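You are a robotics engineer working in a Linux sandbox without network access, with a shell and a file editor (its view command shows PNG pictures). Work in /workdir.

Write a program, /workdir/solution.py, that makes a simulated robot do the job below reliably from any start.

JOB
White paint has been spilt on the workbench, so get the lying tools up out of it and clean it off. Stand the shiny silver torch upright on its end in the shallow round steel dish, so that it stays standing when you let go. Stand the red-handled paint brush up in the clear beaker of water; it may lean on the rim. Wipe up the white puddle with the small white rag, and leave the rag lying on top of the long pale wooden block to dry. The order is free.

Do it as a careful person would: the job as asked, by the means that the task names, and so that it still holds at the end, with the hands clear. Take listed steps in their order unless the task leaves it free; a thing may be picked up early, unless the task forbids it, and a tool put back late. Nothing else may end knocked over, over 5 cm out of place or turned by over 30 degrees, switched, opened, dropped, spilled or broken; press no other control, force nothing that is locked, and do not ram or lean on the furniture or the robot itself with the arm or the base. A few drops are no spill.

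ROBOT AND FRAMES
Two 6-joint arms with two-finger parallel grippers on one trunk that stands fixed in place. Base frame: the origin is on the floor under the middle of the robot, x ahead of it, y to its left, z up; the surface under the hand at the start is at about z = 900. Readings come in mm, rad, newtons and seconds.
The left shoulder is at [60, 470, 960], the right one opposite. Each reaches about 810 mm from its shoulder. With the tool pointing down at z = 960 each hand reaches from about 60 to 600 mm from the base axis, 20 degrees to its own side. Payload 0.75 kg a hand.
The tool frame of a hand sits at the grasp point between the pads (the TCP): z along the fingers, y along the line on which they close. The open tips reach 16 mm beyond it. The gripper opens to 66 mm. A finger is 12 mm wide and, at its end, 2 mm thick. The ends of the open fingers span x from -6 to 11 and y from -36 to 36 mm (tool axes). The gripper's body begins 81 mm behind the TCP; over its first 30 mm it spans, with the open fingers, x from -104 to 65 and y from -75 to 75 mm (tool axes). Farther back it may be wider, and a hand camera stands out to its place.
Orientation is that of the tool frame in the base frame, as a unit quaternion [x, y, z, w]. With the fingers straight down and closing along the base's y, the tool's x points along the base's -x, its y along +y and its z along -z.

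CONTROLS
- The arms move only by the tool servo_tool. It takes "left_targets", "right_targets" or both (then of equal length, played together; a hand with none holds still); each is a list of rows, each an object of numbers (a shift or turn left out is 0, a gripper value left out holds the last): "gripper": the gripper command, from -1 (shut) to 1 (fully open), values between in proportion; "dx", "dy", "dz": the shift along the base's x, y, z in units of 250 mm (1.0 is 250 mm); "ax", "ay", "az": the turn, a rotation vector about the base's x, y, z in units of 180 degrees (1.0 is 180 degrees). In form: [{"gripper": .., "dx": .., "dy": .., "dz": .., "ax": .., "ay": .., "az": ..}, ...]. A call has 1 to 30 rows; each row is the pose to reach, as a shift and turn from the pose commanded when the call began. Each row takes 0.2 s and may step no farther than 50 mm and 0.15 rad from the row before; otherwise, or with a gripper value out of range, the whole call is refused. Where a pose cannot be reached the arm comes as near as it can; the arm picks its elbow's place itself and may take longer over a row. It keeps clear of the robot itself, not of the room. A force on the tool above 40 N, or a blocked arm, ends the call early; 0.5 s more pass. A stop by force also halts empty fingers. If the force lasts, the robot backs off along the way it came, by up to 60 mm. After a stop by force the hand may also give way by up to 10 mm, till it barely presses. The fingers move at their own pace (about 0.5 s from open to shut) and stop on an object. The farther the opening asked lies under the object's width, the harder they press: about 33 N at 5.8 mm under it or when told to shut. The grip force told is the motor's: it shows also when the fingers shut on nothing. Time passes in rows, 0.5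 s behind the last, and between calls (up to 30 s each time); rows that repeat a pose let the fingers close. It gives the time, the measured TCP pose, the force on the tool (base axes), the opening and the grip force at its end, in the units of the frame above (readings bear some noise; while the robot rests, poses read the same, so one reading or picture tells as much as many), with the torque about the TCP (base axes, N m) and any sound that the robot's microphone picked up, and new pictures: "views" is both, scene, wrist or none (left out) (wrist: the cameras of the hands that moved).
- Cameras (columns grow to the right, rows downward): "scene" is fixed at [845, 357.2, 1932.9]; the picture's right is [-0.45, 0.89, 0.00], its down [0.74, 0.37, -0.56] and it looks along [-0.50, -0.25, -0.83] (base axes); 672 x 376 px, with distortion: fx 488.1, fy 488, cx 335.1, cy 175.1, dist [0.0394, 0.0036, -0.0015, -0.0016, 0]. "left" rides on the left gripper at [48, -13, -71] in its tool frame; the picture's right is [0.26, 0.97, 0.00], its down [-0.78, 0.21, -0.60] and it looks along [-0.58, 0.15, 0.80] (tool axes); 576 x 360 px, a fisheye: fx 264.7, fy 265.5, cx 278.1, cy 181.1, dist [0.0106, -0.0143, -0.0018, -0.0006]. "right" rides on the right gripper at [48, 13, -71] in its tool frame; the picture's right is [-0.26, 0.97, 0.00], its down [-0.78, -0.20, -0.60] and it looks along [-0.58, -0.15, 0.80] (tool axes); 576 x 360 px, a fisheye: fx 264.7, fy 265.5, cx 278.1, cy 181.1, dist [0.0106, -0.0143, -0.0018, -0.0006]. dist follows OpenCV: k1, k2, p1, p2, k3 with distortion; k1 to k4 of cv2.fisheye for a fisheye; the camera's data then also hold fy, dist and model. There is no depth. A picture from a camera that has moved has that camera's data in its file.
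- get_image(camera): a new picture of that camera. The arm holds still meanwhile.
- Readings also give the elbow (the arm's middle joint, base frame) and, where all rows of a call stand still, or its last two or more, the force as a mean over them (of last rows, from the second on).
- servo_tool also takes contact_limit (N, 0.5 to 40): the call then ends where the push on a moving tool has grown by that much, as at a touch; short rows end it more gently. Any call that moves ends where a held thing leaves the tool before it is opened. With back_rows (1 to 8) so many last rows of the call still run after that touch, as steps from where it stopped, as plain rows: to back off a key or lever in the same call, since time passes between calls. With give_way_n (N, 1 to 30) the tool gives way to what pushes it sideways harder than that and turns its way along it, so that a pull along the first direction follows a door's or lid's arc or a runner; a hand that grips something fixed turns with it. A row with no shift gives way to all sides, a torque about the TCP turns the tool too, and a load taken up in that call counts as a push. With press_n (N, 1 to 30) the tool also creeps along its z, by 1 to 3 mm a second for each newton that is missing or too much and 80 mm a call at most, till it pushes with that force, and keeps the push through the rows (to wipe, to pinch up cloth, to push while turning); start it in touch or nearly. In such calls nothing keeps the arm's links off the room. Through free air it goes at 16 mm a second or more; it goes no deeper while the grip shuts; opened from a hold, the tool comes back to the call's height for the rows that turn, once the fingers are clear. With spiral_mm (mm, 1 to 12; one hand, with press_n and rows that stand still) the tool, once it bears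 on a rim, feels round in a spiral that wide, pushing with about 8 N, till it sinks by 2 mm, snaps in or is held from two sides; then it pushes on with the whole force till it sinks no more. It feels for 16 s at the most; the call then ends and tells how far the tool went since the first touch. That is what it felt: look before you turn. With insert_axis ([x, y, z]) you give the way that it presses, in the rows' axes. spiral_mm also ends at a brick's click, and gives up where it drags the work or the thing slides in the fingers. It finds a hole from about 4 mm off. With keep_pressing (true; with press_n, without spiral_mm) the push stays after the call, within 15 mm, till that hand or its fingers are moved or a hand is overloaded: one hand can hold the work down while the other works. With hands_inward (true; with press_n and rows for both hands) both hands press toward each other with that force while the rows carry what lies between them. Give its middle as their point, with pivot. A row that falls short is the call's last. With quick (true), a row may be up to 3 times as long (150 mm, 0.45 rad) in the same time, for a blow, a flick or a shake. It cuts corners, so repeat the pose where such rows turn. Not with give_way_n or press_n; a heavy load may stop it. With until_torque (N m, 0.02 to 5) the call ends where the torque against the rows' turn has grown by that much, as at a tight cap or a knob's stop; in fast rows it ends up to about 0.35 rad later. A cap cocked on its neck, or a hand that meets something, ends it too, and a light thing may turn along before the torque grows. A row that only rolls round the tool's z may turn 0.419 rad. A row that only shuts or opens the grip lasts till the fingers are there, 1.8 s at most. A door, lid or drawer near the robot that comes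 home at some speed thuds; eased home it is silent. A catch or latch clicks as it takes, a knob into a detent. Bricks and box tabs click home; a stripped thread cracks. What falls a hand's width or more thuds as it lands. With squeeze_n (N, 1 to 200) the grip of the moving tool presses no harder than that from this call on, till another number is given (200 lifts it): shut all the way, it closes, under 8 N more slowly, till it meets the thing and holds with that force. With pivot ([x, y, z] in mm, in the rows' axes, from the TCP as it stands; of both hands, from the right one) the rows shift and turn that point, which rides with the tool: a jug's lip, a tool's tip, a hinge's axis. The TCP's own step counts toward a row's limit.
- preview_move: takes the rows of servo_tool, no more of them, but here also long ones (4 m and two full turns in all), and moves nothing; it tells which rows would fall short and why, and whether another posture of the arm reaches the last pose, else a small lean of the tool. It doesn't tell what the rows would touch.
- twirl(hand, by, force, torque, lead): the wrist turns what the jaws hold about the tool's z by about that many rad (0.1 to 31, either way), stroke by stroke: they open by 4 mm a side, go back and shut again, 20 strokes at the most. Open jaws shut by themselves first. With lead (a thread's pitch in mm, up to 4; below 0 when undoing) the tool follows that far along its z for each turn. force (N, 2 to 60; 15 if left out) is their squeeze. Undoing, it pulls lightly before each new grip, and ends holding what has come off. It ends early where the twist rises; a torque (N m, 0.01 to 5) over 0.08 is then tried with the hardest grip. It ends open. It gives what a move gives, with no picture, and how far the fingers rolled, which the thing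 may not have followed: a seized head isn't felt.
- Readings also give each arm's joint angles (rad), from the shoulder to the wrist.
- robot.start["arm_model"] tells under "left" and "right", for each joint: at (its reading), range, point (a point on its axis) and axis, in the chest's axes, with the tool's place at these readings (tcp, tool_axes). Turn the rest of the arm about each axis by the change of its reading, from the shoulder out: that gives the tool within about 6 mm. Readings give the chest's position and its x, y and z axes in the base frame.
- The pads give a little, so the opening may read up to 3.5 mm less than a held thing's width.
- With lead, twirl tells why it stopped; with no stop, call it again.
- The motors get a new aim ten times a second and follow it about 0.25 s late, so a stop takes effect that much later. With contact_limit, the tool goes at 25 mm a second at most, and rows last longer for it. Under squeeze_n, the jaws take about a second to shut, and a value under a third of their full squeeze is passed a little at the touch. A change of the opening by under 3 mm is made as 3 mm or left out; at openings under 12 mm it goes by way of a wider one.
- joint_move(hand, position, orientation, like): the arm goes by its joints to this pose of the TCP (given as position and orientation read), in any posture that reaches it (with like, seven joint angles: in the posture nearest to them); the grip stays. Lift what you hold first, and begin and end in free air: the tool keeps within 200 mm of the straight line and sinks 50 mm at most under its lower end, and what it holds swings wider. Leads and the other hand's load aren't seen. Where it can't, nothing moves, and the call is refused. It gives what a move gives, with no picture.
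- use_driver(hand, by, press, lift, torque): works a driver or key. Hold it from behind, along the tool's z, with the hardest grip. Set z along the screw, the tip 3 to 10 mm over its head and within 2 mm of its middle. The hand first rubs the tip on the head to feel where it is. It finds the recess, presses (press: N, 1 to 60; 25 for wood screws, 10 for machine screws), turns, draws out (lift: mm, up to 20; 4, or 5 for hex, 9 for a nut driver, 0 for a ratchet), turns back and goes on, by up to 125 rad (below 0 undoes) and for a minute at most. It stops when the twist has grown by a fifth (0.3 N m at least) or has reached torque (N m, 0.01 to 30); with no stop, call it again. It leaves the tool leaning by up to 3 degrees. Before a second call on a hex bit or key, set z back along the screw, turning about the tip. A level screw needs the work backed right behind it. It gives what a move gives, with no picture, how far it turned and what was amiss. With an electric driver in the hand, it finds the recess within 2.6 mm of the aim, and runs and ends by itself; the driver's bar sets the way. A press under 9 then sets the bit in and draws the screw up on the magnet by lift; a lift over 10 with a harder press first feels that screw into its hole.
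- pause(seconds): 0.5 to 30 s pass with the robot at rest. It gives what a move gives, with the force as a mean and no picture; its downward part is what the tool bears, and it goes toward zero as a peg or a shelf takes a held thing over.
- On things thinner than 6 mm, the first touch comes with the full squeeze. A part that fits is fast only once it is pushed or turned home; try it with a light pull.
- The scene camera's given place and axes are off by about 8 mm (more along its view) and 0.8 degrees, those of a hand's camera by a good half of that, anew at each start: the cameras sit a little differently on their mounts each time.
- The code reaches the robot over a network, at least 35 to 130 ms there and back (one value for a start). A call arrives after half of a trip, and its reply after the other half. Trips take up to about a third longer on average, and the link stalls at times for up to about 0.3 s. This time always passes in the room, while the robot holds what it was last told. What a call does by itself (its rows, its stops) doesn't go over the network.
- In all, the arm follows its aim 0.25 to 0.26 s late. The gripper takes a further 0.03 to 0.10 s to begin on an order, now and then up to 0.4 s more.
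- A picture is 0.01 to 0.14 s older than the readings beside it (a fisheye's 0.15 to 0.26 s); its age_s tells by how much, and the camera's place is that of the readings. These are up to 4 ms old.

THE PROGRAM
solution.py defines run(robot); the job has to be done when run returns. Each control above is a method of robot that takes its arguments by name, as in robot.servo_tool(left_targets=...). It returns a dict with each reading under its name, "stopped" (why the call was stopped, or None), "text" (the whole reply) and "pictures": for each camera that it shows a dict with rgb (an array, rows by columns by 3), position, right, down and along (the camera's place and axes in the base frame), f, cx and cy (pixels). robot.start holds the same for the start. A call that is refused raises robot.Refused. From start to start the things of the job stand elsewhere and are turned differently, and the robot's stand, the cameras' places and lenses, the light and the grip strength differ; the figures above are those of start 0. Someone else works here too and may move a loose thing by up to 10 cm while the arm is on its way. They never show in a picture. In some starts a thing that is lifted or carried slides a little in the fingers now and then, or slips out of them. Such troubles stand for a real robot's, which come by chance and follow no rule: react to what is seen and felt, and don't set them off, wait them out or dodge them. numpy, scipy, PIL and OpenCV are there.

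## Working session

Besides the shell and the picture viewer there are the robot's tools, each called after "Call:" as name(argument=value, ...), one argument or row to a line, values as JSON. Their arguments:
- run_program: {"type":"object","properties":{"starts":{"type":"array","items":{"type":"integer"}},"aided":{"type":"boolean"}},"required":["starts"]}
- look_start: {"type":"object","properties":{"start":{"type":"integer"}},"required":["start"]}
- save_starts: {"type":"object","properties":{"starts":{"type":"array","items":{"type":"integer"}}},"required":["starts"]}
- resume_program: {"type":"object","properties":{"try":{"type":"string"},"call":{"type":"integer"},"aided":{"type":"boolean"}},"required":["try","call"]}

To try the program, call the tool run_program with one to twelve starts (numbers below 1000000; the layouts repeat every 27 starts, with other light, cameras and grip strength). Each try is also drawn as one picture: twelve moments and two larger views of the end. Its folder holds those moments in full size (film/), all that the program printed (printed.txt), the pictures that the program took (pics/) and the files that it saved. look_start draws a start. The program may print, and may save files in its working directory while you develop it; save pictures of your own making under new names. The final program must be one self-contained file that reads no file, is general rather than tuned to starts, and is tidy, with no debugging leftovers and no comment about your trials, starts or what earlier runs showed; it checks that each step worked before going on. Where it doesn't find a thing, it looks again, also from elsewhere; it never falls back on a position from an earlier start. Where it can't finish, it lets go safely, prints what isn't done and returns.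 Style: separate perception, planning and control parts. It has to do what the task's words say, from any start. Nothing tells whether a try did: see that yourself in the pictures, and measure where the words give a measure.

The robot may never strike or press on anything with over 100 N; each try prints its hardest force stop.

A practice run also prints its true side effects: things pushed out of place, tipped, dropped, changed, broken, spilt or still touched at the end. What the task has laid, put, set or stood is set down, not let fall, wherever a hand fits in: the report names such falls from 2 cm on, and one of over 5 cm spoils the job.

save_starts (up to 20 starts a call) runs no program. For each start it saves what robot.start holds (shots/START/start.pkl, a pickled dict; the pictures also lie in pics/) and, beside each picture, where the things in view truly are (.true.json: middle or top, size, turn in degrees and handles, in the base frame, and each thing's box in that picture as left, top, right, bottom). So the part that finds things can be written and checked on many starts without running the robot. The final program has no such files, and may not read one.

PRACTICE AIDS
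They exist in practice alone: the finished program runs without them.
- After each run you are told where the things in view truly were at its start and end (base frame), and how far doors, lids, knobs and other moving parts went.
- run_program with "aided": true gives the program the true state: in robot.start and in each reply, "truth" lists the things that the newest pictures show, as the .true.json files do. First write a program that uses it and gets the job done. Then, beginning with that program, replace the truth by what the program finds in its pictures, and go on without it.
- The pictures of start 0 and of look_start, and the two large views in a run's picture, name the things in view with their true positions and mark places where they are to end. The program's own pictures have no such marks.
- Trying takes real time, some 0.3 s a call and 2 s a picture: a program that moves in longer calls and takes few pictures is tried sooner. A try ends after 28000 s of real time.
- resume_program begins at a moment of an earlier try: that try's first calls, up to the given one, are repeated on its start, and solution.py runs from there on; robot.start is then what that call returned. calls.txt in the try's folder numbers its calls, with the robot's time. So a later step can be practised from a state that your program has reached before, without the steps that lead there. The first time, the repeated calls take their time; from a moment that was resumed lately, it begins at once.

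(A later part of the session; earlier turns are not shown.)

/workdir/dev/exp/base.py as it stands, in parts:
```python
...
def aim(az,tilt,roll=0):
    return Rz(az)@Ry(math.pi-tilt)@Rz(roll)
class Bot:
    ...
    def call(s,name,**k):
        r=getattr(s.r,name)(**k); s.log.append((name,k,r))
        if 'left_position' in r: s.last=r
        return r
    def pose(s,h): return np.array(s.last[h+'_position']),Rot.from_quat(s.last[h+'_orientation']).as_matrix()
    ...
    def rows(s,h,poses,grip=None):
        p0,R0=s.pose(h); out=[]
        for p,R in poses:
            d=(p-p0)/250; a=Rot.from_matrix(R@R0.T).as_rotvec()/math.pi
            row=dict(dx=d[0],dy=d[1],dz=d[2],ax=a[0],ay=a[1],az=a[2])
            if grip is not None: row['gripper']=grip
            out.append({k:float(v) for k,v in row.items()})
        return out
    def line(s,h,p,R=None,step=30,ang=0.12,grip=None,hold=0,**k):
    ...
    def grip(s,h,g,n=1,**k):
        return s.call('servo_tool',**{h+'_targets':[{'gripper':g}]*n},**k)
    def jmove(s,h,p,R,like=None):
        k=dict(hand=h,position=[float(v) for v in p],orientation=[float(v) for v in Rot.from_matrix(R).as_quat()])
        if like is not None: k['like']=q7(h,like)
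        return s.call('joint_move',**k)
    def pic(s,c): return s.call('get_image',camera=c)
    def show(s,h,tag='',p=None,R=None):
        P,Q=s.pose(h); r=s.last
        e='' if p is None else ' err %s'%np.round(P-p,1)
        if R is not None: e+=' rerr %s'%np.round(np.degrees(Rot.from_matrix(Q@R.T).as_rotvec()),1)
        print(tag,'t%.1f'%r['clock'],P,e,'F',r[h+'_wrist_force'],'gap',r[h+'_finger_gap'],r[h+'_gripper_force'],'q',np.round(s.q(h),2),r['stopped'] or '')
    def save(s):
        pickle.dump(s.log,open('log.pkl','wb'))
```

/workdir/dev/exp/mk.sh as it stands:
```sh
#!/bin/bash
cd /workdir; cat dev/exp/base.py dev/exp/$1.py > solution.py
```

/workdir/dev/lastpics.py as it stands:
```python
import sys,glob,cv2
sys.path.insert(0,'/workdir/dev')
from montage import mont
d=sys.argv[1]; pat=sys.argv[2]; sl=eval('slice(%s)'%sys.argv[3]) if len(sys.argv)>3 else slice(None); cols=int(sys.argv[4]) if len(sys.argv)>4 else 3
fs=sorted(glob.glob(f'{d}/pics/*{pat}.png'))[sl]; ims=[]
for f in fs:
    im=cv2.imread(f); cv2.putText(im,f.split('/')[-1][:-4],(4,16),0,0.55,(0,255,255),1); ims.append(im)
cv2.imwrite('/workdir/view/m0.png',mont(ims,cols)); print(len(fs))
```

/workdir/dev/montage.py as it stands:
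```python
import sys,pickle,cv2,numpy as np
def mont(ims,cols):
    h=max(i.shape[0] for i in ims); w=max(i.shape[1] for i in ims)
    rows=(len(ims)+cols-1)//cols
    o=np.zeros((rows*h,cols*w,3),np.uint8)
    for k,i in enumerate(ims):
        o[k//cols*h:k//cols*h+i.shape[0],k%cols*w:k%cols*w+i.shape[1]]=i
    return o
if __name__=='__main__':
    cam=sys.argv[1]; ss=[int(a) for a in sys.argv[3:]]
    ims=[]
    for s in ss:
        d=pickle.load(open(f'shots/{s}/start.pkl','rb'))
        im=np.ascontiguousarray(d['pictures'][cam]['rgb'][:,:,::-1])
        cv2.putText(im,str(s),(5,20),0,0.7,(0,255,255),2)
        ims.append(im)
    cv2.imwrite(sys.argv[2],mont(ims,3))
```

View /workdir/view/m0.png

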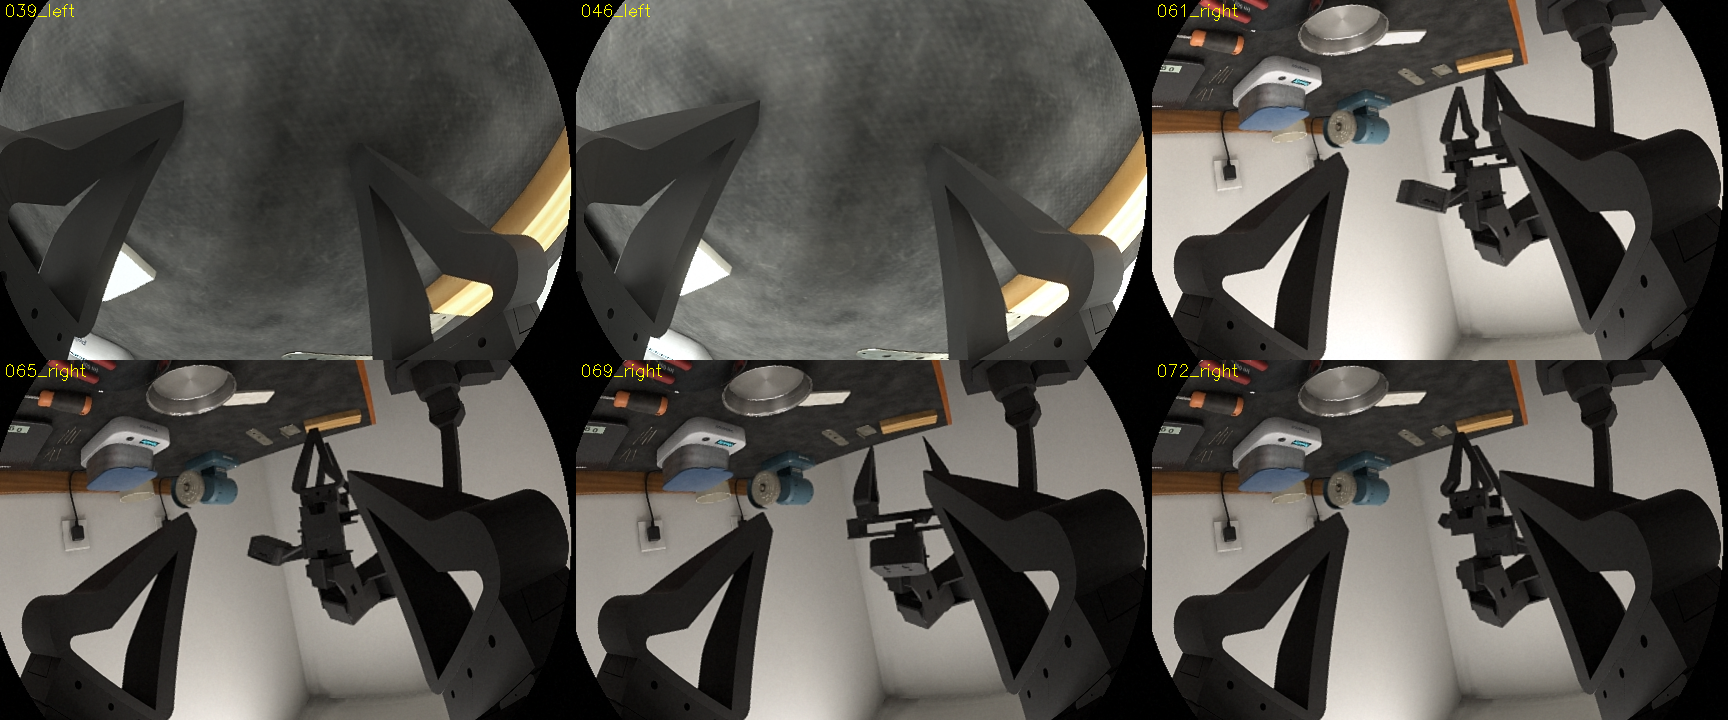

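```bash
cd /workdir
cat > dev/exp/e3.py <<'E'
def T(b,name):
    for n,k,r in b.log[::-1]:
        for t in r.get('truth') or []:
            if t['name']==name: return t
def go(b,h,p,R,**k):
    b.line(h,p,R,hold=1,**k); b.line(h,p,R); b.show(h,'go',np.array(p),R)
def run(robot):
    b=Bot(robot)
    try:
        h='left'; rag=T(b,'white rag'); c=np.array(rag['centre'])
        b.jmove('right',(330,-230,1100),aim(1.2,-0.2)); b.show('right')
        R=aim(-0.726,0.0)
        go(b,h,c+[0,0,150],R); go(b,h,c+[0,0,45],R); b.pic(h)
        b.line(h,c+[0,0,-5],R,step=5,contact_limit=8); b.show(h,'touch')
        b.line(h,b.pose(h)[0]-[0,0,4]); b.show(h,'press')
        b.grip(h,-1,4); b.show(h,'shut'); b.pic(h)
        b.line(h,c+[0,0,150],R); b.show(h,'up'); b.pic(h); b.pic('scene'); print(T(b,'white rag'))
        P=np.array([312,-48,917.]); az=-1.12; R=aim(az,0.2)
        u=np.array([math.cos(az),math.sin(az),0])
        go(b,h,P+[0,0,130],R); b.pic('right'); b.pic(h)
        go(b,h,P+[0,0,40]-u*45,R)
        b.line(h,P-u*45+[0,0,-15],R,step=5,contact_limit=6); b.show(h,'touch'); b.pic('right'); b.pic(h); print(T(b,'white rag'))
        b.line(h,b.pose(h)[0]+u*90,step=10,press_n=5); b.show(h,'wiped'); b.pic('right'); b.pic(h); print(T(b,'white rag'))
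        b.line(h,P+[0,0,130]-u*80,R); b.pic('right'); b.pic(h); b.pic('scene'); print(T(b,'white rag'))
    finally: b.save()
E
dev/exp/mk.sh e3
```

```text
(no output)
```

Call:
run_program(
  starts=[2],
  aided=true,
)

```text
start 2: the program ran to its end; ended at 32 s after 29 calls; force stops 0; side effects: rag is still touched; rag was laid on the spill, not wiped over it; picture: runs/005_start2/film.png
truly, at the start (base frame, mm): torch middle [314.0, 272.0, 922.0], turned 82.0 degrees; steel parts dish middle [495.0, 85.0, 921.0], turned 176.0 degrees; paint brush middle [362.0, -384.0, 908.0], turned 130.0 degrees; water beaker middle [456.0, -91.0, 960.0], turned 92.0 degrees; white rag middle [495.0, 241.0, 903.0], its own corners [[442.0, 257.0, 903.0], [514.0, 193.0, 903.0], [547.0, 223.0, 903.0], [475.0, 287.0, 903.0]], 100% lying open; maple offcut middle [302.0, 467.0, 910.0], turned -59.0 degrees; sanding block middle [528.0, -539.0, 910.0], turned -42.0 degrees; inner neck holder bar middle [159.0, -807.0, 1020.0], turned to -0.0 degrees (shut 0.0, open 110.0); guitar neck middle [104.0, -771.0, 992.0], turned -21.0 degrees; black meter plug middle [597.0, -670.0, 967.0], turned -86.0 degrees; spare knob middle [622.0, -514.0, 912.0], turned -90.0 degrees; red meter plug middle [606.0, -688.0, 967.0], turned -86.0 degrees; high E guitar string middle [224.0, -824.0, 944.0]; B guitar string middle [200.0, -821.0, 941.0]; G guitar string middle [182.0, -815.0, 933.0]; D guitar string middle [177.0, -820.0, 930.0]
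truly, at the end (base frame, mm): torch middle [314.0, 272.0, 922.0], turned 82.0 degrees; steel parts dish middle [495.0, 85.0, 921.0], turned 176.0 degrees; paint brush middle [362.0, -384.0, 908.0], turned 130.0 degrees; water beaker middle [456.0, -91.0, 960.0], turned 92.0 degrees; white rag middle [284.0, 17.0, 1026.0], its own corners [[253.0, 53.0, 1021.0], [274.0, -22.0, 1018.0], [313.0, -20.0, 1020.0], [288.0, 56.0, 1016.0]], 64% lying open; maple offcut middle [302.0, 467.0, 910.0], turned -59.0 degrees; pliers middle [572.0, -120.0, 908.0], turned -98.0 degrees; sanding block middle [528.0, -539.0, 910.0], turned -42.0 degrees; cross screwdriver middle [680.0, -120.0, 915.0], turned -84.0 degrees; spare knob middle [622.0, -514.0, 912.0], turned -90.0 degrees; cleaner start key middle [713.0, 105.0, 940.0], slid to -0.0 (shut 0.0, open 2.0)
truly, parts that move: inner neck holder bar turns from 0 (shut) to 110 (open) degrees: -0 at the start, -0 to -0 on the way, -0 at the end; cleaner start key slides from 0 (shut) to 2 (open) mm: -0 at the start, -0 to -0 on the way, -0 at the end; buffing wheel turns from 0 (shut) to 360 (open) degrees: 0 at the start, 0 to 0 on the way, 0 at the end; cleaner lid turns from 0 (shut) to 105 (open) degrees: -0 at the start, -0 to -0 on the way, -0 at the end; buffer power key slides from 0 (shut) to 2 (open) mm: -0 at the start, -0 to -0 on the way, -0 at the end
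 0.24] 
touch t10.2 [494.2 241.2 918.7]  F [-6.4, 4.1, -2.7] gap 65.8 0.1 q [-0.48  0.5   1.33 -0.    1.28  0.24] stopped in row 9 (left hand): the force on the tool changed by as much as was asked; the commanded pose now lies on the row's line, as far along as the tool got
press t11.0 [494.  241.1 918.5]  F [12.3, -7.2, 9.3] gap 65.8 0.0 q [-0.48  0.5   1.34 -0.    1.28  0.25] 
shut t17.1 [493.8 241.1 917.3]  F [3.9, -3.0, 3.6] gap 6.6 11.3 q [-0.48  0.5   1.34 -0.    1.28  0.25] 
up t18.9 [ 494.5  240.8 1055.3]  F [-23.7, 11.3, -12.2] gap 6.6 11.3 q [-0.48  0.5   0.87  0.    1.77  0.24] 
{'name': 'white rag', 'centre': [494.0, 242.0, 1044.0], 'corners': [[534.0, 222.0, 1030.0], [482.0, 281.0, 1044.0], [451.0, 264.0, 1047.0], [500.0, 203.0, 1032.0]], 'top_z': 1055.0, 'own_corners': [[451.0, 264.0, 1047.0], [500.0, 203.0, 1032.0], [534.0, 222.0, 1030.0], [482.0, 281.0, 1044.0]], 'lies_open': 0.6}
go t23.0 [ 314.3  -47.4 1045.9]  err [ 2.3  0.6 -1.1] rerr [-0.2 -0.2  0.2] F [3.6, -1.5, 4.7] gap 6.6 10.6 q [-1.11  0.85  0.28 -0.    1.81  0.  ] 
go t25.8 [289.6  -8.6 954.7]  err [-2.8 -1.1 -2.3] rerr [ 0.1 -0.2 -0.9] F [4.5, -10.0, -4.9] gap 6.6 11.2 q [-1.12  0.49  1.23 -0.    1.22  0.01] 
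touch t26.9 [290.5  -9.1 951.9]  F [6.7, -15.0, 4.3] gap 6.6 10.6 q [-1.12  0.49  1.24 -0.    1.2   0.01] stopped in row 3 (left hand): the force on the tool changed by as much as was asked; the commanded pose now lies on the row's line, as far along as the tool got
{'name': 'white rag', 'centre': [292.0, -11.0, 942.0], 'corners': [[320.0, -50.0, 938.0], [292.0, 32.0, 940.0], [263.0, 27.0, 934.0], [280.0, -50.0, 936.0]], 'top_z': 952.0, 'own_corners': [[263.0, 27.0, 934.0], [280.0, -50.0, 936.0], [320.0, -50.0, 938.0], [298.0, 27.0, 931.0]], 'lies_open': 0.61}
wiped t29.6 [332.7 -94.2 931.3]  F [-11.7, 22.5, -3.7] gap 6.6 10.5 q [-1.12  1.02  0.35 -0.    1.54  0.01] 
{'name': 'white rag', 'centre': [331.0, -95.0, 920.0], 'corners': [[360.0, -133.0, 917.0], [330.0, -52.0, 917.0], [301.0, -58.0, 911.0], [321.0, -134.0, 915.0]], 'top_z': 930.0, 'own_corners': [[301.0, -58.0, 911.0], [321.0, -134.0, 915.0], [360.0, -133.0, 917.0], [336.0, -56.0, 909.0]], 'lies_open': 0.62}
{'name': 'white rag', 'centre': [284.0, 17.0, 1026.0], 'corners': [[313.0, -20.0, 1020.0], [281.0, 60.0, 1024.0], [253.0, 53.0, 1021.0], [274.0, -22.0, 1018.0]], 'top_z': 1035.0, 'own_corners': [[253.0, 53.0, 1021.0], [274.0, -22.0, 1018.0], [313.0, -20.0, 1020.0], [288.0, 56.0, 1016.0]], 'lies_open': 0.64}
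```

```bash
cd /workdir; d=$(ls -d runs/* | tail -1); cat $d/printed.txt | cut -c1-420; python3 dev/lastpics.py $d '' 3,None 4
```

```text
 t1.6 [ 329.3 -231.8 1095.6]  F [-13.2, -12.7, -11.3] gap 66.1 0.0 q [ 0.77  0.14  1.29 -0.09  1.91 -0.44] 
go t5.4 [ 497.2  242.  1053.2]  err [2.2 1.  0.2] rerr [-0.3  0.1  0.1] F [-23.3, 12.1, -12.4] gap 66.1 0.0 q [-0.48  0.52  0.85 -0.    1.78  0.24] 
go t7.7 [495.3 240.8 940.5]  err [ 0.3 -0.2 -7.5] rerr [ 0.6  0.5 -0.1] F [22.3, -11.0, 1.9] gap 66.1 0.0 q [-0.48  0.51  1.23  0.    1.41  0.24] 
touch t10.2 [494.2 241.2 918.7]  F [-6.4, 4.1, -2.7] gap 65.8 0.1 q [-0.48  0.5   1.33 -0.    1.28  0.24] stopped in row 9 (left hand): the force on the tool changed by as much as was asked; the commanded pose now lies on the row's line, as far along as the tool got
press t11.0 [494.  241.1 918.5]  F [12.3, -7.2, 9.3] gap 65.8 0.0 q [-0.48  0.5   1.34 -0.    1.28  0.25] 
shut t17.1 [493.8 241.1 917.3]  F [3.9, -3.0, 3.6] gap 6.6 11.3 q [-0.48  0.5   1.34 -0.    1.28  0.25] 
up t18.9 [ 494.5  240.8 1055.3]  F [-23.7, 11.3, -12.2] gap 6.6 11.3 q [-0.48  0.5   0.87  0.    1.77  0.24] 
{'name': 'white rag', 'centre': [494.0, 242.0, 1044.0], 'corners': [[534.0, 222.0, 1030.0], [482.0, 281.0, 1044.0], [451.0, 264.0, 1047.0], [500.0, 203.0, 1032.0]], 'top_z': 1055.0, 'own_corners': [[451.0, 264.0, 1047.0], [500.0, 203.0, 1032.0], [534.0, 222.0, 1030.0], [482.0, 281.0, 1044.0]], 'lies_open': 0.6}
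go t23.0 [ 314.3  -47.4 1045.9]  err [ 2.3  0.6 -1.1] rerr [-0.2 -0.2  0.2] F [3.6, -1.5, 4.7] gap 6.6 10.6 q [-1.11  0.85  0.28 -0.    1.81  0.  ] 
go t25.8 [289.6  -8.6 954.7]  err [-2.8 -1.1 -2.3] rerr [ 0.1 -0.2 -0.9] F [4.5, -10.0, -4.9] gap 6.6 11.2 q [-1.12  0.49  1.23 -0.    1.22  0.01] 
touch t26.9 [290.5  -9.1 951.9]  F [6.7, -15.0, 4.3] gap 6.6 10.6 q [-1.12  0.49  1.24 -0.    1.2   0.01] stopped in row 3 (left hand): the force on the tool changed by as much as was asked; the commanded pose now lies on the row's line, as far along as the tool got
{'name': 'white rag', 'centre': [292.0, -11.0, 942.0], 'corners': [[320.0, -50.0, 938.0], [292.0, 32.0, 940.0], [263.0, 27.0, 934.0], [280.0, -50.0, 936.0]], 'top_z': 952.0, 'own_corners': [[263.0, 27.0, 934.0], [280.0, -50.0, 936.0], [320.0, -50.0, 938.0], [298.0, 27.0, 931.0]], 'lies_open': 0.61}
wiped t29.6 [332.7 -94.2 931.3]  F [-11.7, 22.5, -3.7] gap 6.6 10.5 q [-1.12  1.02  0.35 -0.    1.54  0.01] 
{'name': 'white rag', 'centre': [331.0, -95.0, 920.0], 'corners': [[360.0, -133.0, 917.0], [330.0, -52.0, 917.0], [301.0, -58.0, 911.0], [321.0, -134.0, 915.0]], 'top_z': 930.0, 'own_corners': [[301.0, -58.0, 911.0], [321.0, -134.0, 915.0], [360.0, -133.0, 917.0], [336.0, -56.0, 909.0]], 'lies_open': 0.62}
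{'name': 'white rag', 'centre': [284.0, 17.0, 1026.0], 'corners': [[313.0, -20.0, 1020.0], [281.0, 60.0, 1024.0], [253.0, 53.0, 1021.0], [274.0, -22.0, 1018.0]], 'top_z': 1035.0, 'own_corners': [[253.0, 53.0, 1021.0], [274.0, -22.0, 1018.0], [313.0, -20.0, 1020.0], [288.0, 56.0, 1016.0]], 'lies_open': 0.64}
13
```

View /workdir/view/m0.png

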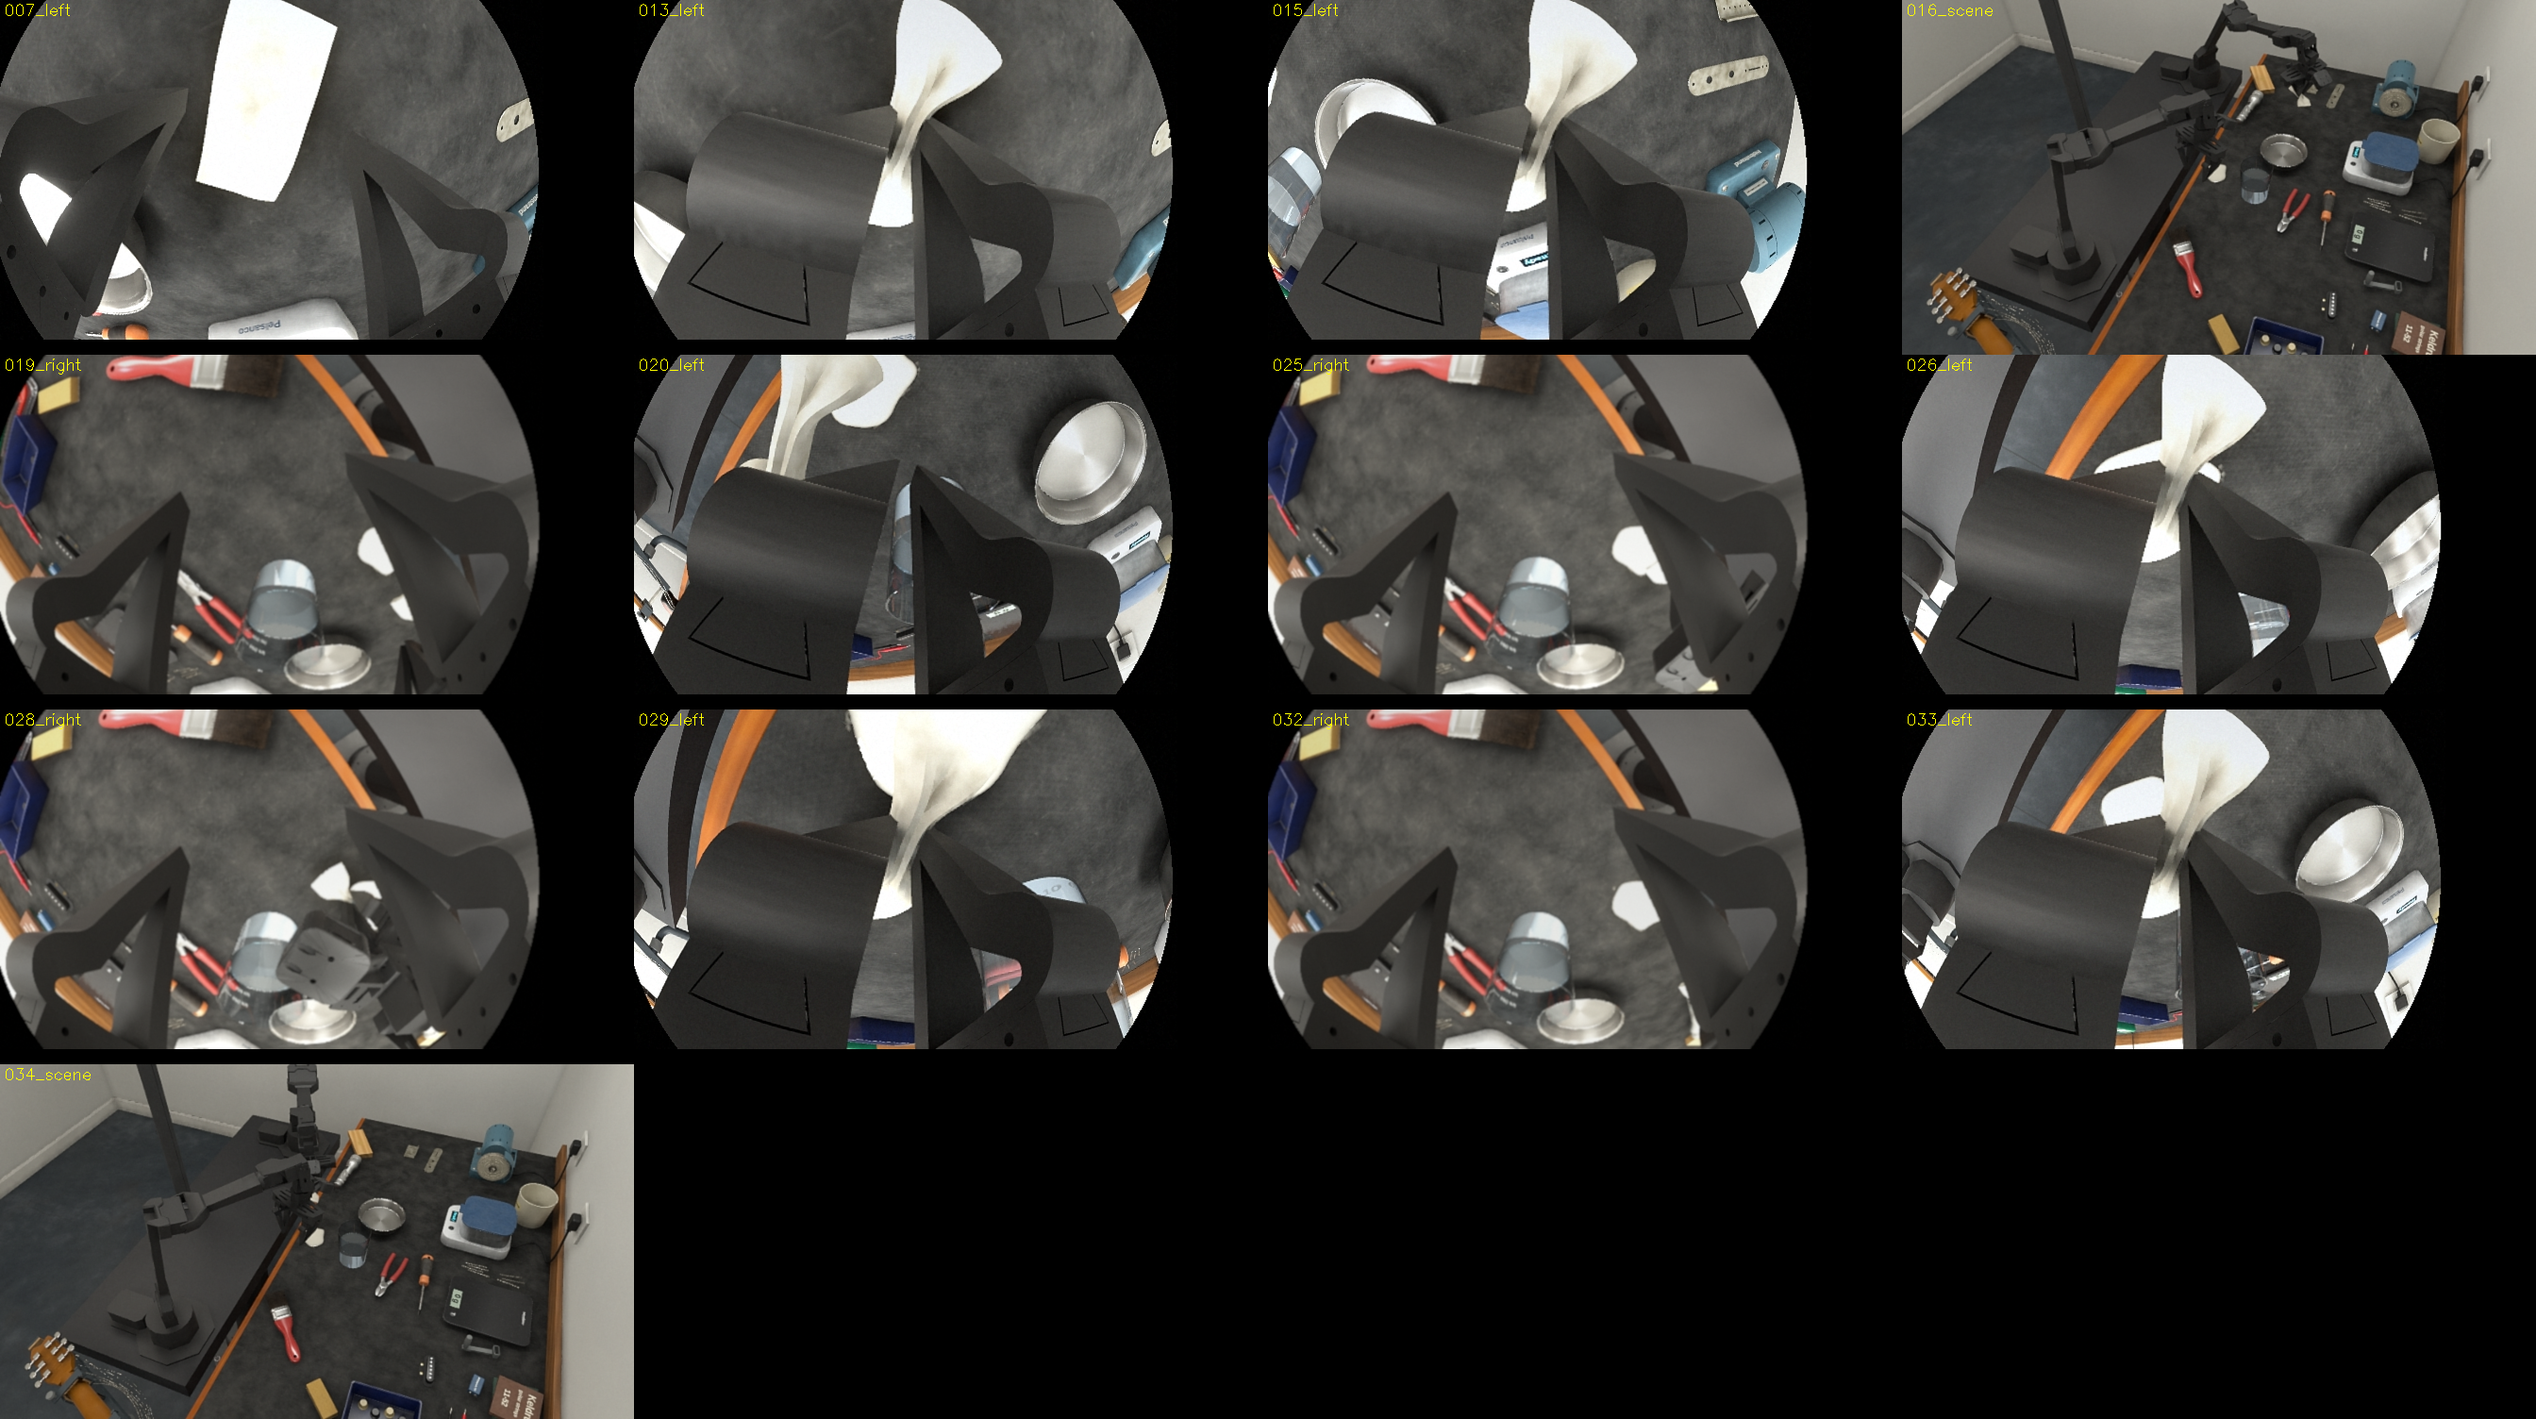

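```bash
cd /workdir
cat > dev/exp/e3.py <<'E'
def T(b,name):
    for n,k,r in b.log[::-1]:
        for t in r.get('truth') or []:
            if t['name']==name: return t
def go(b,h,p,R,**k):
    b.line(h,p,R,hold=1,**k); b.line(h,p,R)
def run(robot):
    b=Bot(robot)
    try:
        h='left'; rag=T(b,'white rag'); c=np.array(rag['centre'])
        b.jmove('right',(270,-230,1060),aim(1.45,-0.1)); b.show('right')
        R=aim(-0.726,0.0)
        go(b,h,c+[0,0,150],R); go(b,h,c+[0,0,45],R)
        b.line(h,c+[0,0,5],R,step=5); b.show(h,'touch')
        b.grip(h,-1,1); b.show(h,'shut')
        b.line(h,c+[0,0,150],R)
        P=np.array([312,-48,917.]); az=-1.12; R=aim(az,0.2)
        u=np.array([math.cos(az),math.sin(az),0]); v=np.array([-u[1],u[0],0])
        go(b,h,P+[0,0,130]-u*60,R); b.pic('right')
        for off in (0,-22,22):
            S=P+v*off
            go(b,h,S+[0,0,30]-u*45,R)
            b.line(h,S-u*45+[0,0,0],R,step=5); b.show(h,'touch')
            b.line(h,b.pose(h)[0]+u*90,step=10,press_n=5); b.show(h,'wiped'); b.pic('right'); print(T(b,'white rag')['own_corners'])
            b.line(h,b.pose(h)[0]-u*90,step=10,press_n=5); b.show(h,'wiped')
            b.line(h,P+[0,0,100]-u*80,R); b.pic('right'); print(T(b,'white rag')['own_corners'])
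        b.pic(h);b.pic('scene')
    finally: b.save()
E
dev/exp/mk.sh e3
```

```text
(no output)
```

Call:
run_program(
  starts=[2],
  aided=true,
)

```text
start 2: the program ran to its end; ended at 52 s after 37 calls; force stops 0; side effects: rag is still touched; picture: runs/006_start2/film.png
truly, at the start (base frame, mm): torch middle [314.0, 272.0, 922.0], turned 82.0 degrees; steel parts dish middle [495.0, 85.0, 921.0], turned 176.0 degrees; paint brush middle [362.0, -384.0, 908.0], turned 130.0 degrees; water beaker middle [456.0, -91.0, 960.0], turned 92.0 degrees; white rag middle [495.0, 241.0, 903.0], its own corners [[442.0, 257.0, 903.0], [514.0, 193.0, 903.0], [547.0, 223.0, 903.0], [475.0, 287.0, 903.0]], 100% lying open; maple offcut middle [302.0, 467.0, 910.0], turned -59.0 degrees; sanding block middle [528.0, -539.0, 910.0], turned -42.0 degrees; inner neck holder bar middle [159.0, -807.0, 1020.0], turned to -0.0 degrees (shut 0.0, open 110.0); guitar neck middle [104.0, -771.0, 992.0], turned -21.0 degrees; black meter plug middle [597.0, -670.0, 967.0], turned -86.0 degrees; spare knob middle [622.0, -514.0, 912.0], turned -90.0 degrees; red meter plug middle [606.0, -688.0, 967.0], turned -86.0 degrees; high E guitar string middle [224.0, -824.0, 944.0]; B guitar string middle [200.0, -821.0, 941.0]; G guitar string middle [182.0, -815.0, 933.0]; D guitar string middle [177.0, -820.0, 930.0]
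truly, at the end (base frame, mm): torch middle [314.0, 272.0, 922.0], turned 82.0 degrees; steel parts dish middle [495.0, 85.0, 921.0], turned 176.0 degrees; paint brush middle [362.0, -384.0, 908.0], turned 130.0 degrees; water beaker middle [456.0, -91.0, 960.0], turned 92.0 degrees; white rag middle [280.0, 31.0, 981.0], its own corners [[254.0, 70.0, 969.0], [275.0, -11.0, 975.0], [310.0, -9.0, 977.0], [279.0, 69.0, 967.0]], 56% lying open; maple offcut middle [302.0, 467.0, 910.0], turned -59.0 degrees; pliers middle [572.0, -120.0, 908.0], turned -98.0 degrees; sanding block middle [528.0, -539.0, 910.0], turned -42.0 degrees; cross screwdriver middle [680.0, -120.0, 915.0], turned -84.0 degrees; cleaner start key middle [713.0, 105.0, 940.0], slid to -0.0 (shut 0.0, open 2.0)
truly, parts that move: inner neck holder bar turns from 0 (shut) to 110 (open) degrees: -0 at the start, -0 to -0 on the way, -0 at the end; cleaner start key slides from 0 (shut) to 2 (open) mm: -0 at the start, -0 to -0 on the way, -0 at the end; buffing wheel turns from 0 (shut) to 360 (open) degrees: 0 at the start, 0 to 0 on the way, 0 at the end; cleaner lid turns from 0 (shut) to 105 (open) degrees: -0 at the start, -0 to -0 on the way, -0 at the end; kitchen scale tare button slides from 0 (shut) to 2 (open) mm: -0 at the start, -0 to -0 on the way, -0 at the end
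 t1.8 [ 270.7 -231.4 1061.3]  F [1.4, 1.4, 8.3] gap 66.1 0.0 q [ 0.88 -0.08  1.66 -0.05  1.65 -0.56] 
touch t10.0 [493.4 240.9 918.2]  F [10.7, -5.5, 17.1] gap 66.1 0.1 q [-0.48  0.51  1.32 -0.    1.3   0.25] 
shut t15.6 [488.2 233.8 916.6]  F [-4.0, -2.8, 10.0] gap 5.9 6.3 q [-0.5   0.51  1.33 -0.02  1.3   0.25] 
touch t25.3 [291.4  -6.6 917.6]  F [-0.5, 3.6, 2.8] gap 5.6 4.5 q [-1.12  0.52  1.31  0.    1.12  0.  ] 
wiped t27.7 [328.4 -86.  916.4]  F [-15.6, 31.2, 2.3] gap 5.6 4.3 q [-1.12  0.97  0.49 -0.    1.49  0.01] 
[[301.0, -47.0, 903.0], [323.0, -131.0, 907.0], [357.0, -129.0, 911.0], [320.0, -47.0, 903.0]]
wiped t30.1 [294.5 -15.4 916.3]  F [12.2, -26.6, 11.7] gap 5.6 5.3 q [-1.12  0.54  1.29 -0.    1.09 -0.  ] 
[[248.0, 68.0, 973.0], [272.0, -14.0, 977.0], [306.0, -11.0, 980.0], [274.0, 67.0, 969.0]]
touch t35.5 [272.6 -20.6 923. ]  F [1.9, -4.6, 6.4] gap 5.6 4.8 q [-1.16  0.52  1.29  0.    1.12 -0.05] 
wiped t37.9 [ 308.1 -101.6  916.5]  F [-12.5, 25.8, -1.4] gap 5.6 5.2 q [-1.16  1.    0.44 -0.    1.5  -0.04] 
[[282.0, -62.0, 903.0], [303.0, -147.0, 908.0], [337.0, -144.0, 911.0], [301.0, -62.0, 903.0]]
wiped t40.3 [277.7 -29.2 916.3]  F [10.1, -24.9, 12.4] gap 5.6 5.6 q [-1.16  0.55  1.28  0.    1.07 -0.05] 
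[[248.0, 65.0, 971.0], [271.0, -16.0, 978.0], [305.0, -13.0, 981.0], [273.0, 64.0, 969.0]]
touch t45.8 [ 3.148e+02 -7.000e-01  9.219e+02]  F [3.3, -3.0, 6.1] gap 5.6 4.6 q [-1.07  0.52  1.29 -0.01  1.11  0.05] 
wiped t48.2 [352.6 -80.  916.8]  F [-15.2, 29.3, 1.6] gap 5.6 5.3 q [-1.08  1.    0.44 -0.01  1.49  0.04] 
[[325.0, -42.0, 903.0], [348.0, -125.0, 908.0], [382.0, -122.0, 910.0], [346.0, -41.0, 903.0]]
wiped t50.6 [316.5 -11.6 916.8]  F [12.4, -27.3, 11.8] gap 5.6 4.7 q [-1.08  0.55  1.27 -0.01  1.08  0.04] 
[[254.0, 70.0, 969.0], [275.0, -11.0, 975.0], [309.0, -10.0, 977.0], [280.0, 69.0, 967.0]]
```

```bash
cd /workdir; d=$(ls -d runs/* | tail -1); cat $d/printed.txt | cut -c1-220; python3 dev/lastpics.py $d '' 3,None 3
```

```text
 t1.8 [ 270.7 -231.4 1061.3]  F [1.4, 1.4, 8.3] gap 66.1 0.0 q [ 0.88 -0.08  1.66 -0.05  1.65 -0.56] 
touch t10.0 [493.4 240.9 918.2]  F [10.7, -5.5, 17.1] gap 66.1 0.1 q [-0.48  0.51  1.32 -0.    1.3   0.25] 
shut t15.6 [488.2 233.8 916.6]  F [-4.0, -2.8, 10.0] gap 5.9 6.3 q [-0.5   0.51  1.33 -0.02  1.3   0.25] 
touch t25.3 [291.4  -6.6 917.6]  F [-0.5, 3.6, 2.8] gap 5.6 4.5 q [-1.12  0.52  1.31  0.    1.12  0.  ] 
wiped t27.7 [328.4 -86.  916.4]  F [-15.6, 31.2, 2.3] gap 5.6 4.3 q [-1.12  0.97  0.49 -0.    1.49  0.01] 
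[[301.0, -47.0, 903.0], [323.0, -131.0, 907.0], [357.0, -129.0, 911.0], [320.0, -47.0, 903.0]]
wiped t30.1 [294.5 -15.4 916.3]  F [12.2, -26.6, 11.7] gap 5.6 5.3 q [-1.12  0.54  1.29 -0.    1.09 -0.  ] 
[[248.0, 68.0, 973.0], [272.0, -14.0, 977.0], [306.0, -11.0, 980.0], [274.0, 67.0, 969.0]]
touch t35.5 [272.6 -20.6 923. ]  F [1.9, -4.6, 6.4] gap 5.6 4.8 q [-1.16  0.52  1.29  0.    1.12 -0.05] 
wiped t37.9 [ 308.1 -101.6  916.5]  F [-12.5, 25.8, -1.4] gap 5.6 5.2 q [-1.16  1.    0.44 -0.    1.5  -0.04] 
[[282.0, -62.0, 903.0], [303.0, -147.0, 908.0], [337.0, -144.0, 911.0], [301.0, -62.0, 903.0]]
wiped t40.3 [277.7 -29.2 916.3]  F [10.1, -24.9, 12.4] gap 5.6 5.6 q [-1.16  0.55  1.28  0.    1.07 -0.05] 
[[248.0, 65.0, 971.0], [271.0, -16.0, 978.0], [305.0, -13.0, 981.0], [273.0, 64.0, 969.0]]
touch t45.8 [ 3.148e+02 -7.000e-01  9.219e+02]  F [3.3, -3.0, 6.1] gap 5.6 4.6 q [-1.07  0.52  1.29 -0.01  1.11  0.05] 
wiped t48.2 [352.6 -80.  916.8]  F [-15.2, 29.3, 1.6] gap 5.6 5.3 q [-1.08  1.    0.44 -0.01  1.49  0.04] 
[[325.0, -42.0, 903.0], [348.0, -125.0, 908.0], [382.0, -122.0, 910.0], [346.0, -41.0, 903.0]]
wiped t50.6 [316.5 -11.6 916.8]  F [12.4, -27.3, 11.8] gap 5.6 4.7 q [-1.08  0.55  1.27 -0.01  1.08  0.04] 
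[[254.0, 70.0, 969.0], [275.0, -11.0, 975.0], [309.0, -10.0, 977.0], [280.0, 69.0, 967.0]]
9
```

View /workdir/view/m0.png

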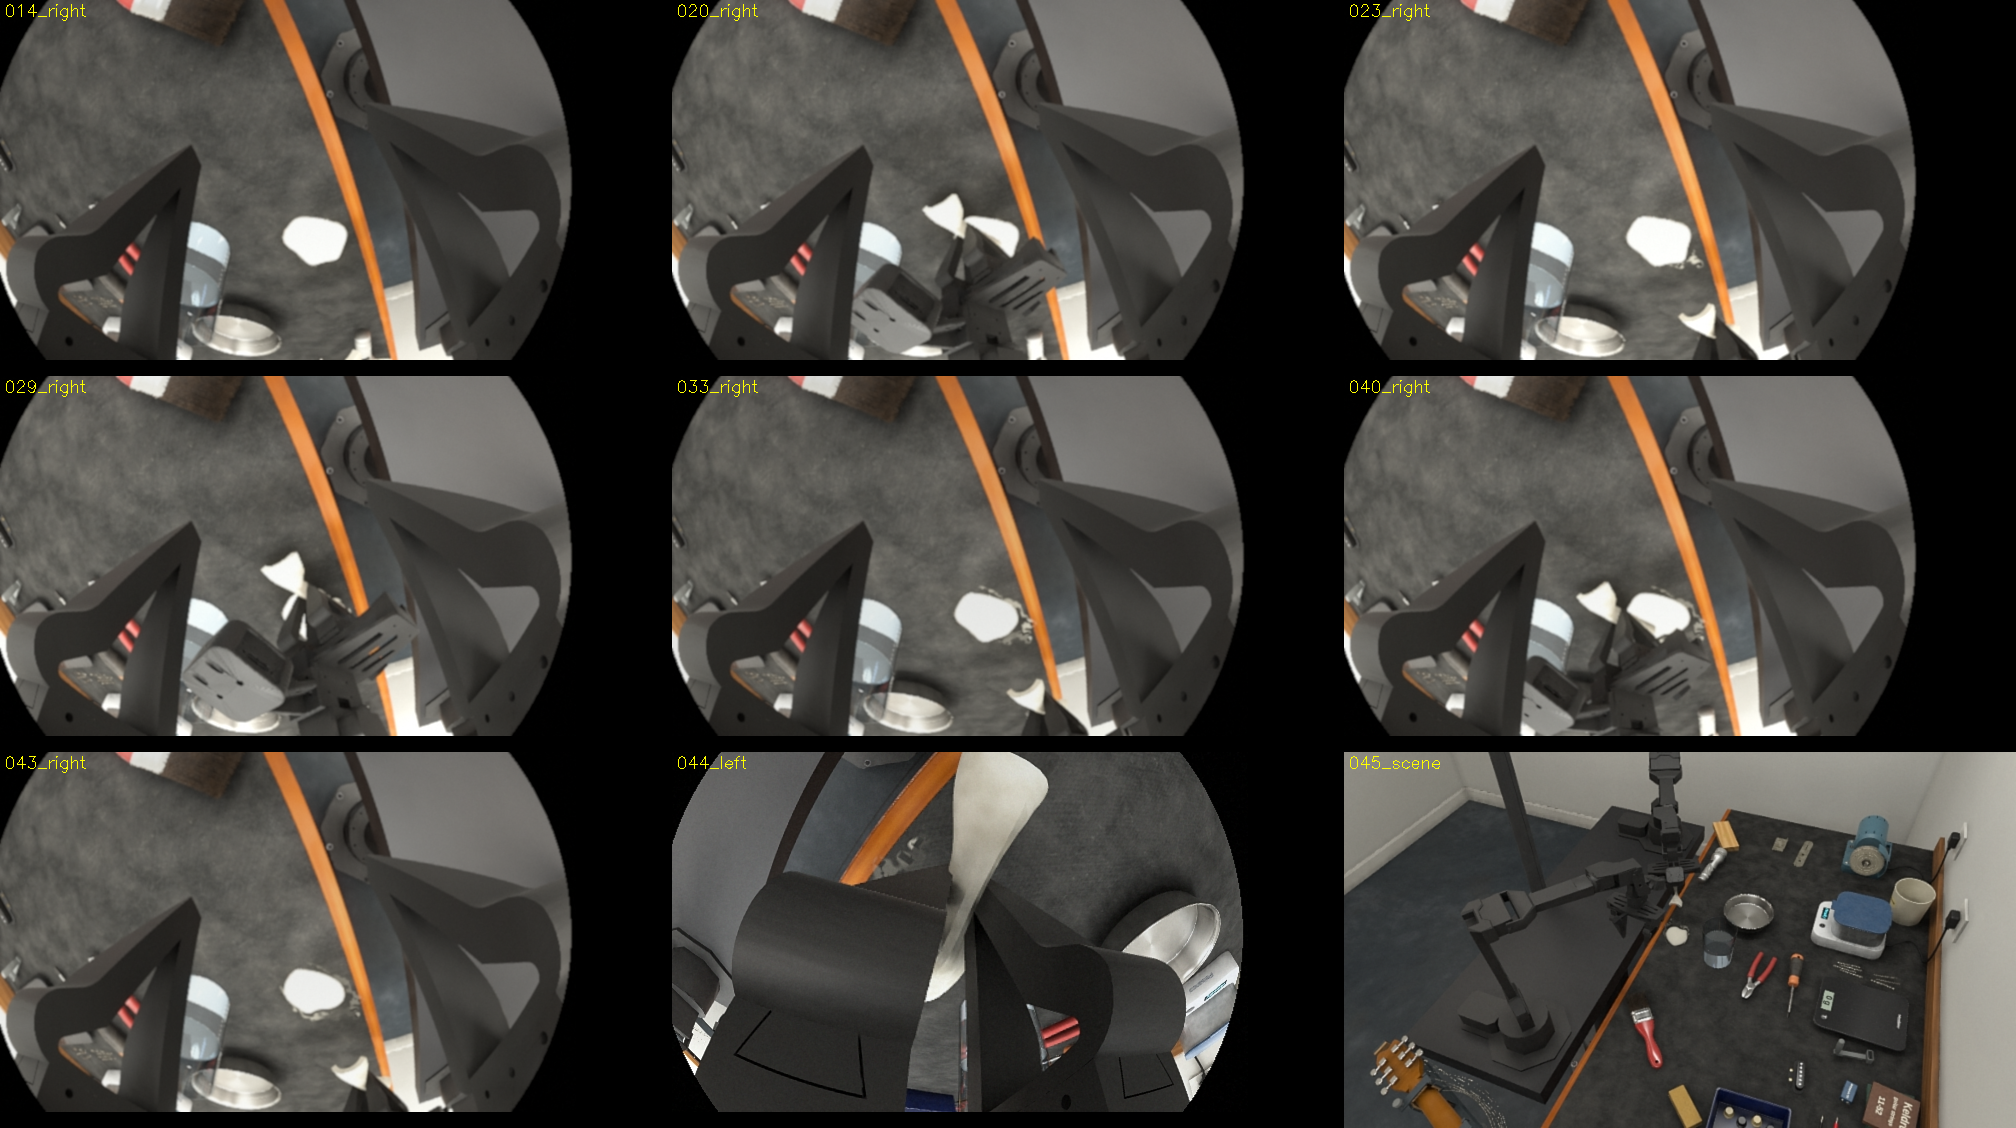

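```bash
cd /workdir; sed -n 8,16p runs/006_start2/calls.txt | tr '\n' ';'; cat > dev/exp/e4.py <<'E'
def go(b,h,p,R,**k):
    b.line(h,p,R,hold=1,**k); b.line(h,p,R)
def run(robot):
    b=Bot(robot); b.call('pause',seconds=0.5)
    try:
        h='left'
        P=np.array([312,-48,917.]); az=-1.12; R=aim(az,0.2)
        u=np.array([math.cos(az),math.sin(az),0]); v=np.array([-u[1],u[0],0])
        def look():
            b.line(h,b.pose(h)[0]+[0,0,30],R); b.line(h,P+[0,0,100]-u*80,R); b.call('pause',seconds=0.5); b.pic('right')
        for t in (10,20):
            go(b,h,P+[0,0,30]+u*10,R)
            b.line(h,P+u*10+[0,0,-5],R,step=5); b.show(h,'touch')
            b.call('pause',seconds=t)
            look()
        for rad in (15,15,25,25):
            go(b,h,P+[0,0,30],R)
            b.line(h,P+[0,0,-3],R,step=5)
            for k in range(3):
                p0=b.pose(h)[0]
                poses=[(np.append((P+rad*(u*math.cos(a)+v*math.sin(a)))[:2],p0[2]),b.pose(h)[1]) for a in np.linspace(0,2*math.pi,30)]
                b.call('servo_tool',left_targets=b.rows(h,poses),press_n=5)
            b.show(h,'circ')
            look()
    finally: b.save()
E
dev/exp/mk.sh e4
```

```text
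8 17.2 s servo_tool;9 20.2 s servo_tool;10 21.1 s servo_tool;11 21.2 s get_image;12 22.8 s servo_tool;13 23.5 s servo_tool;14 25.3 s servo_tool;15 27.7 s servo_tool;16 27.7 s get_image;
```

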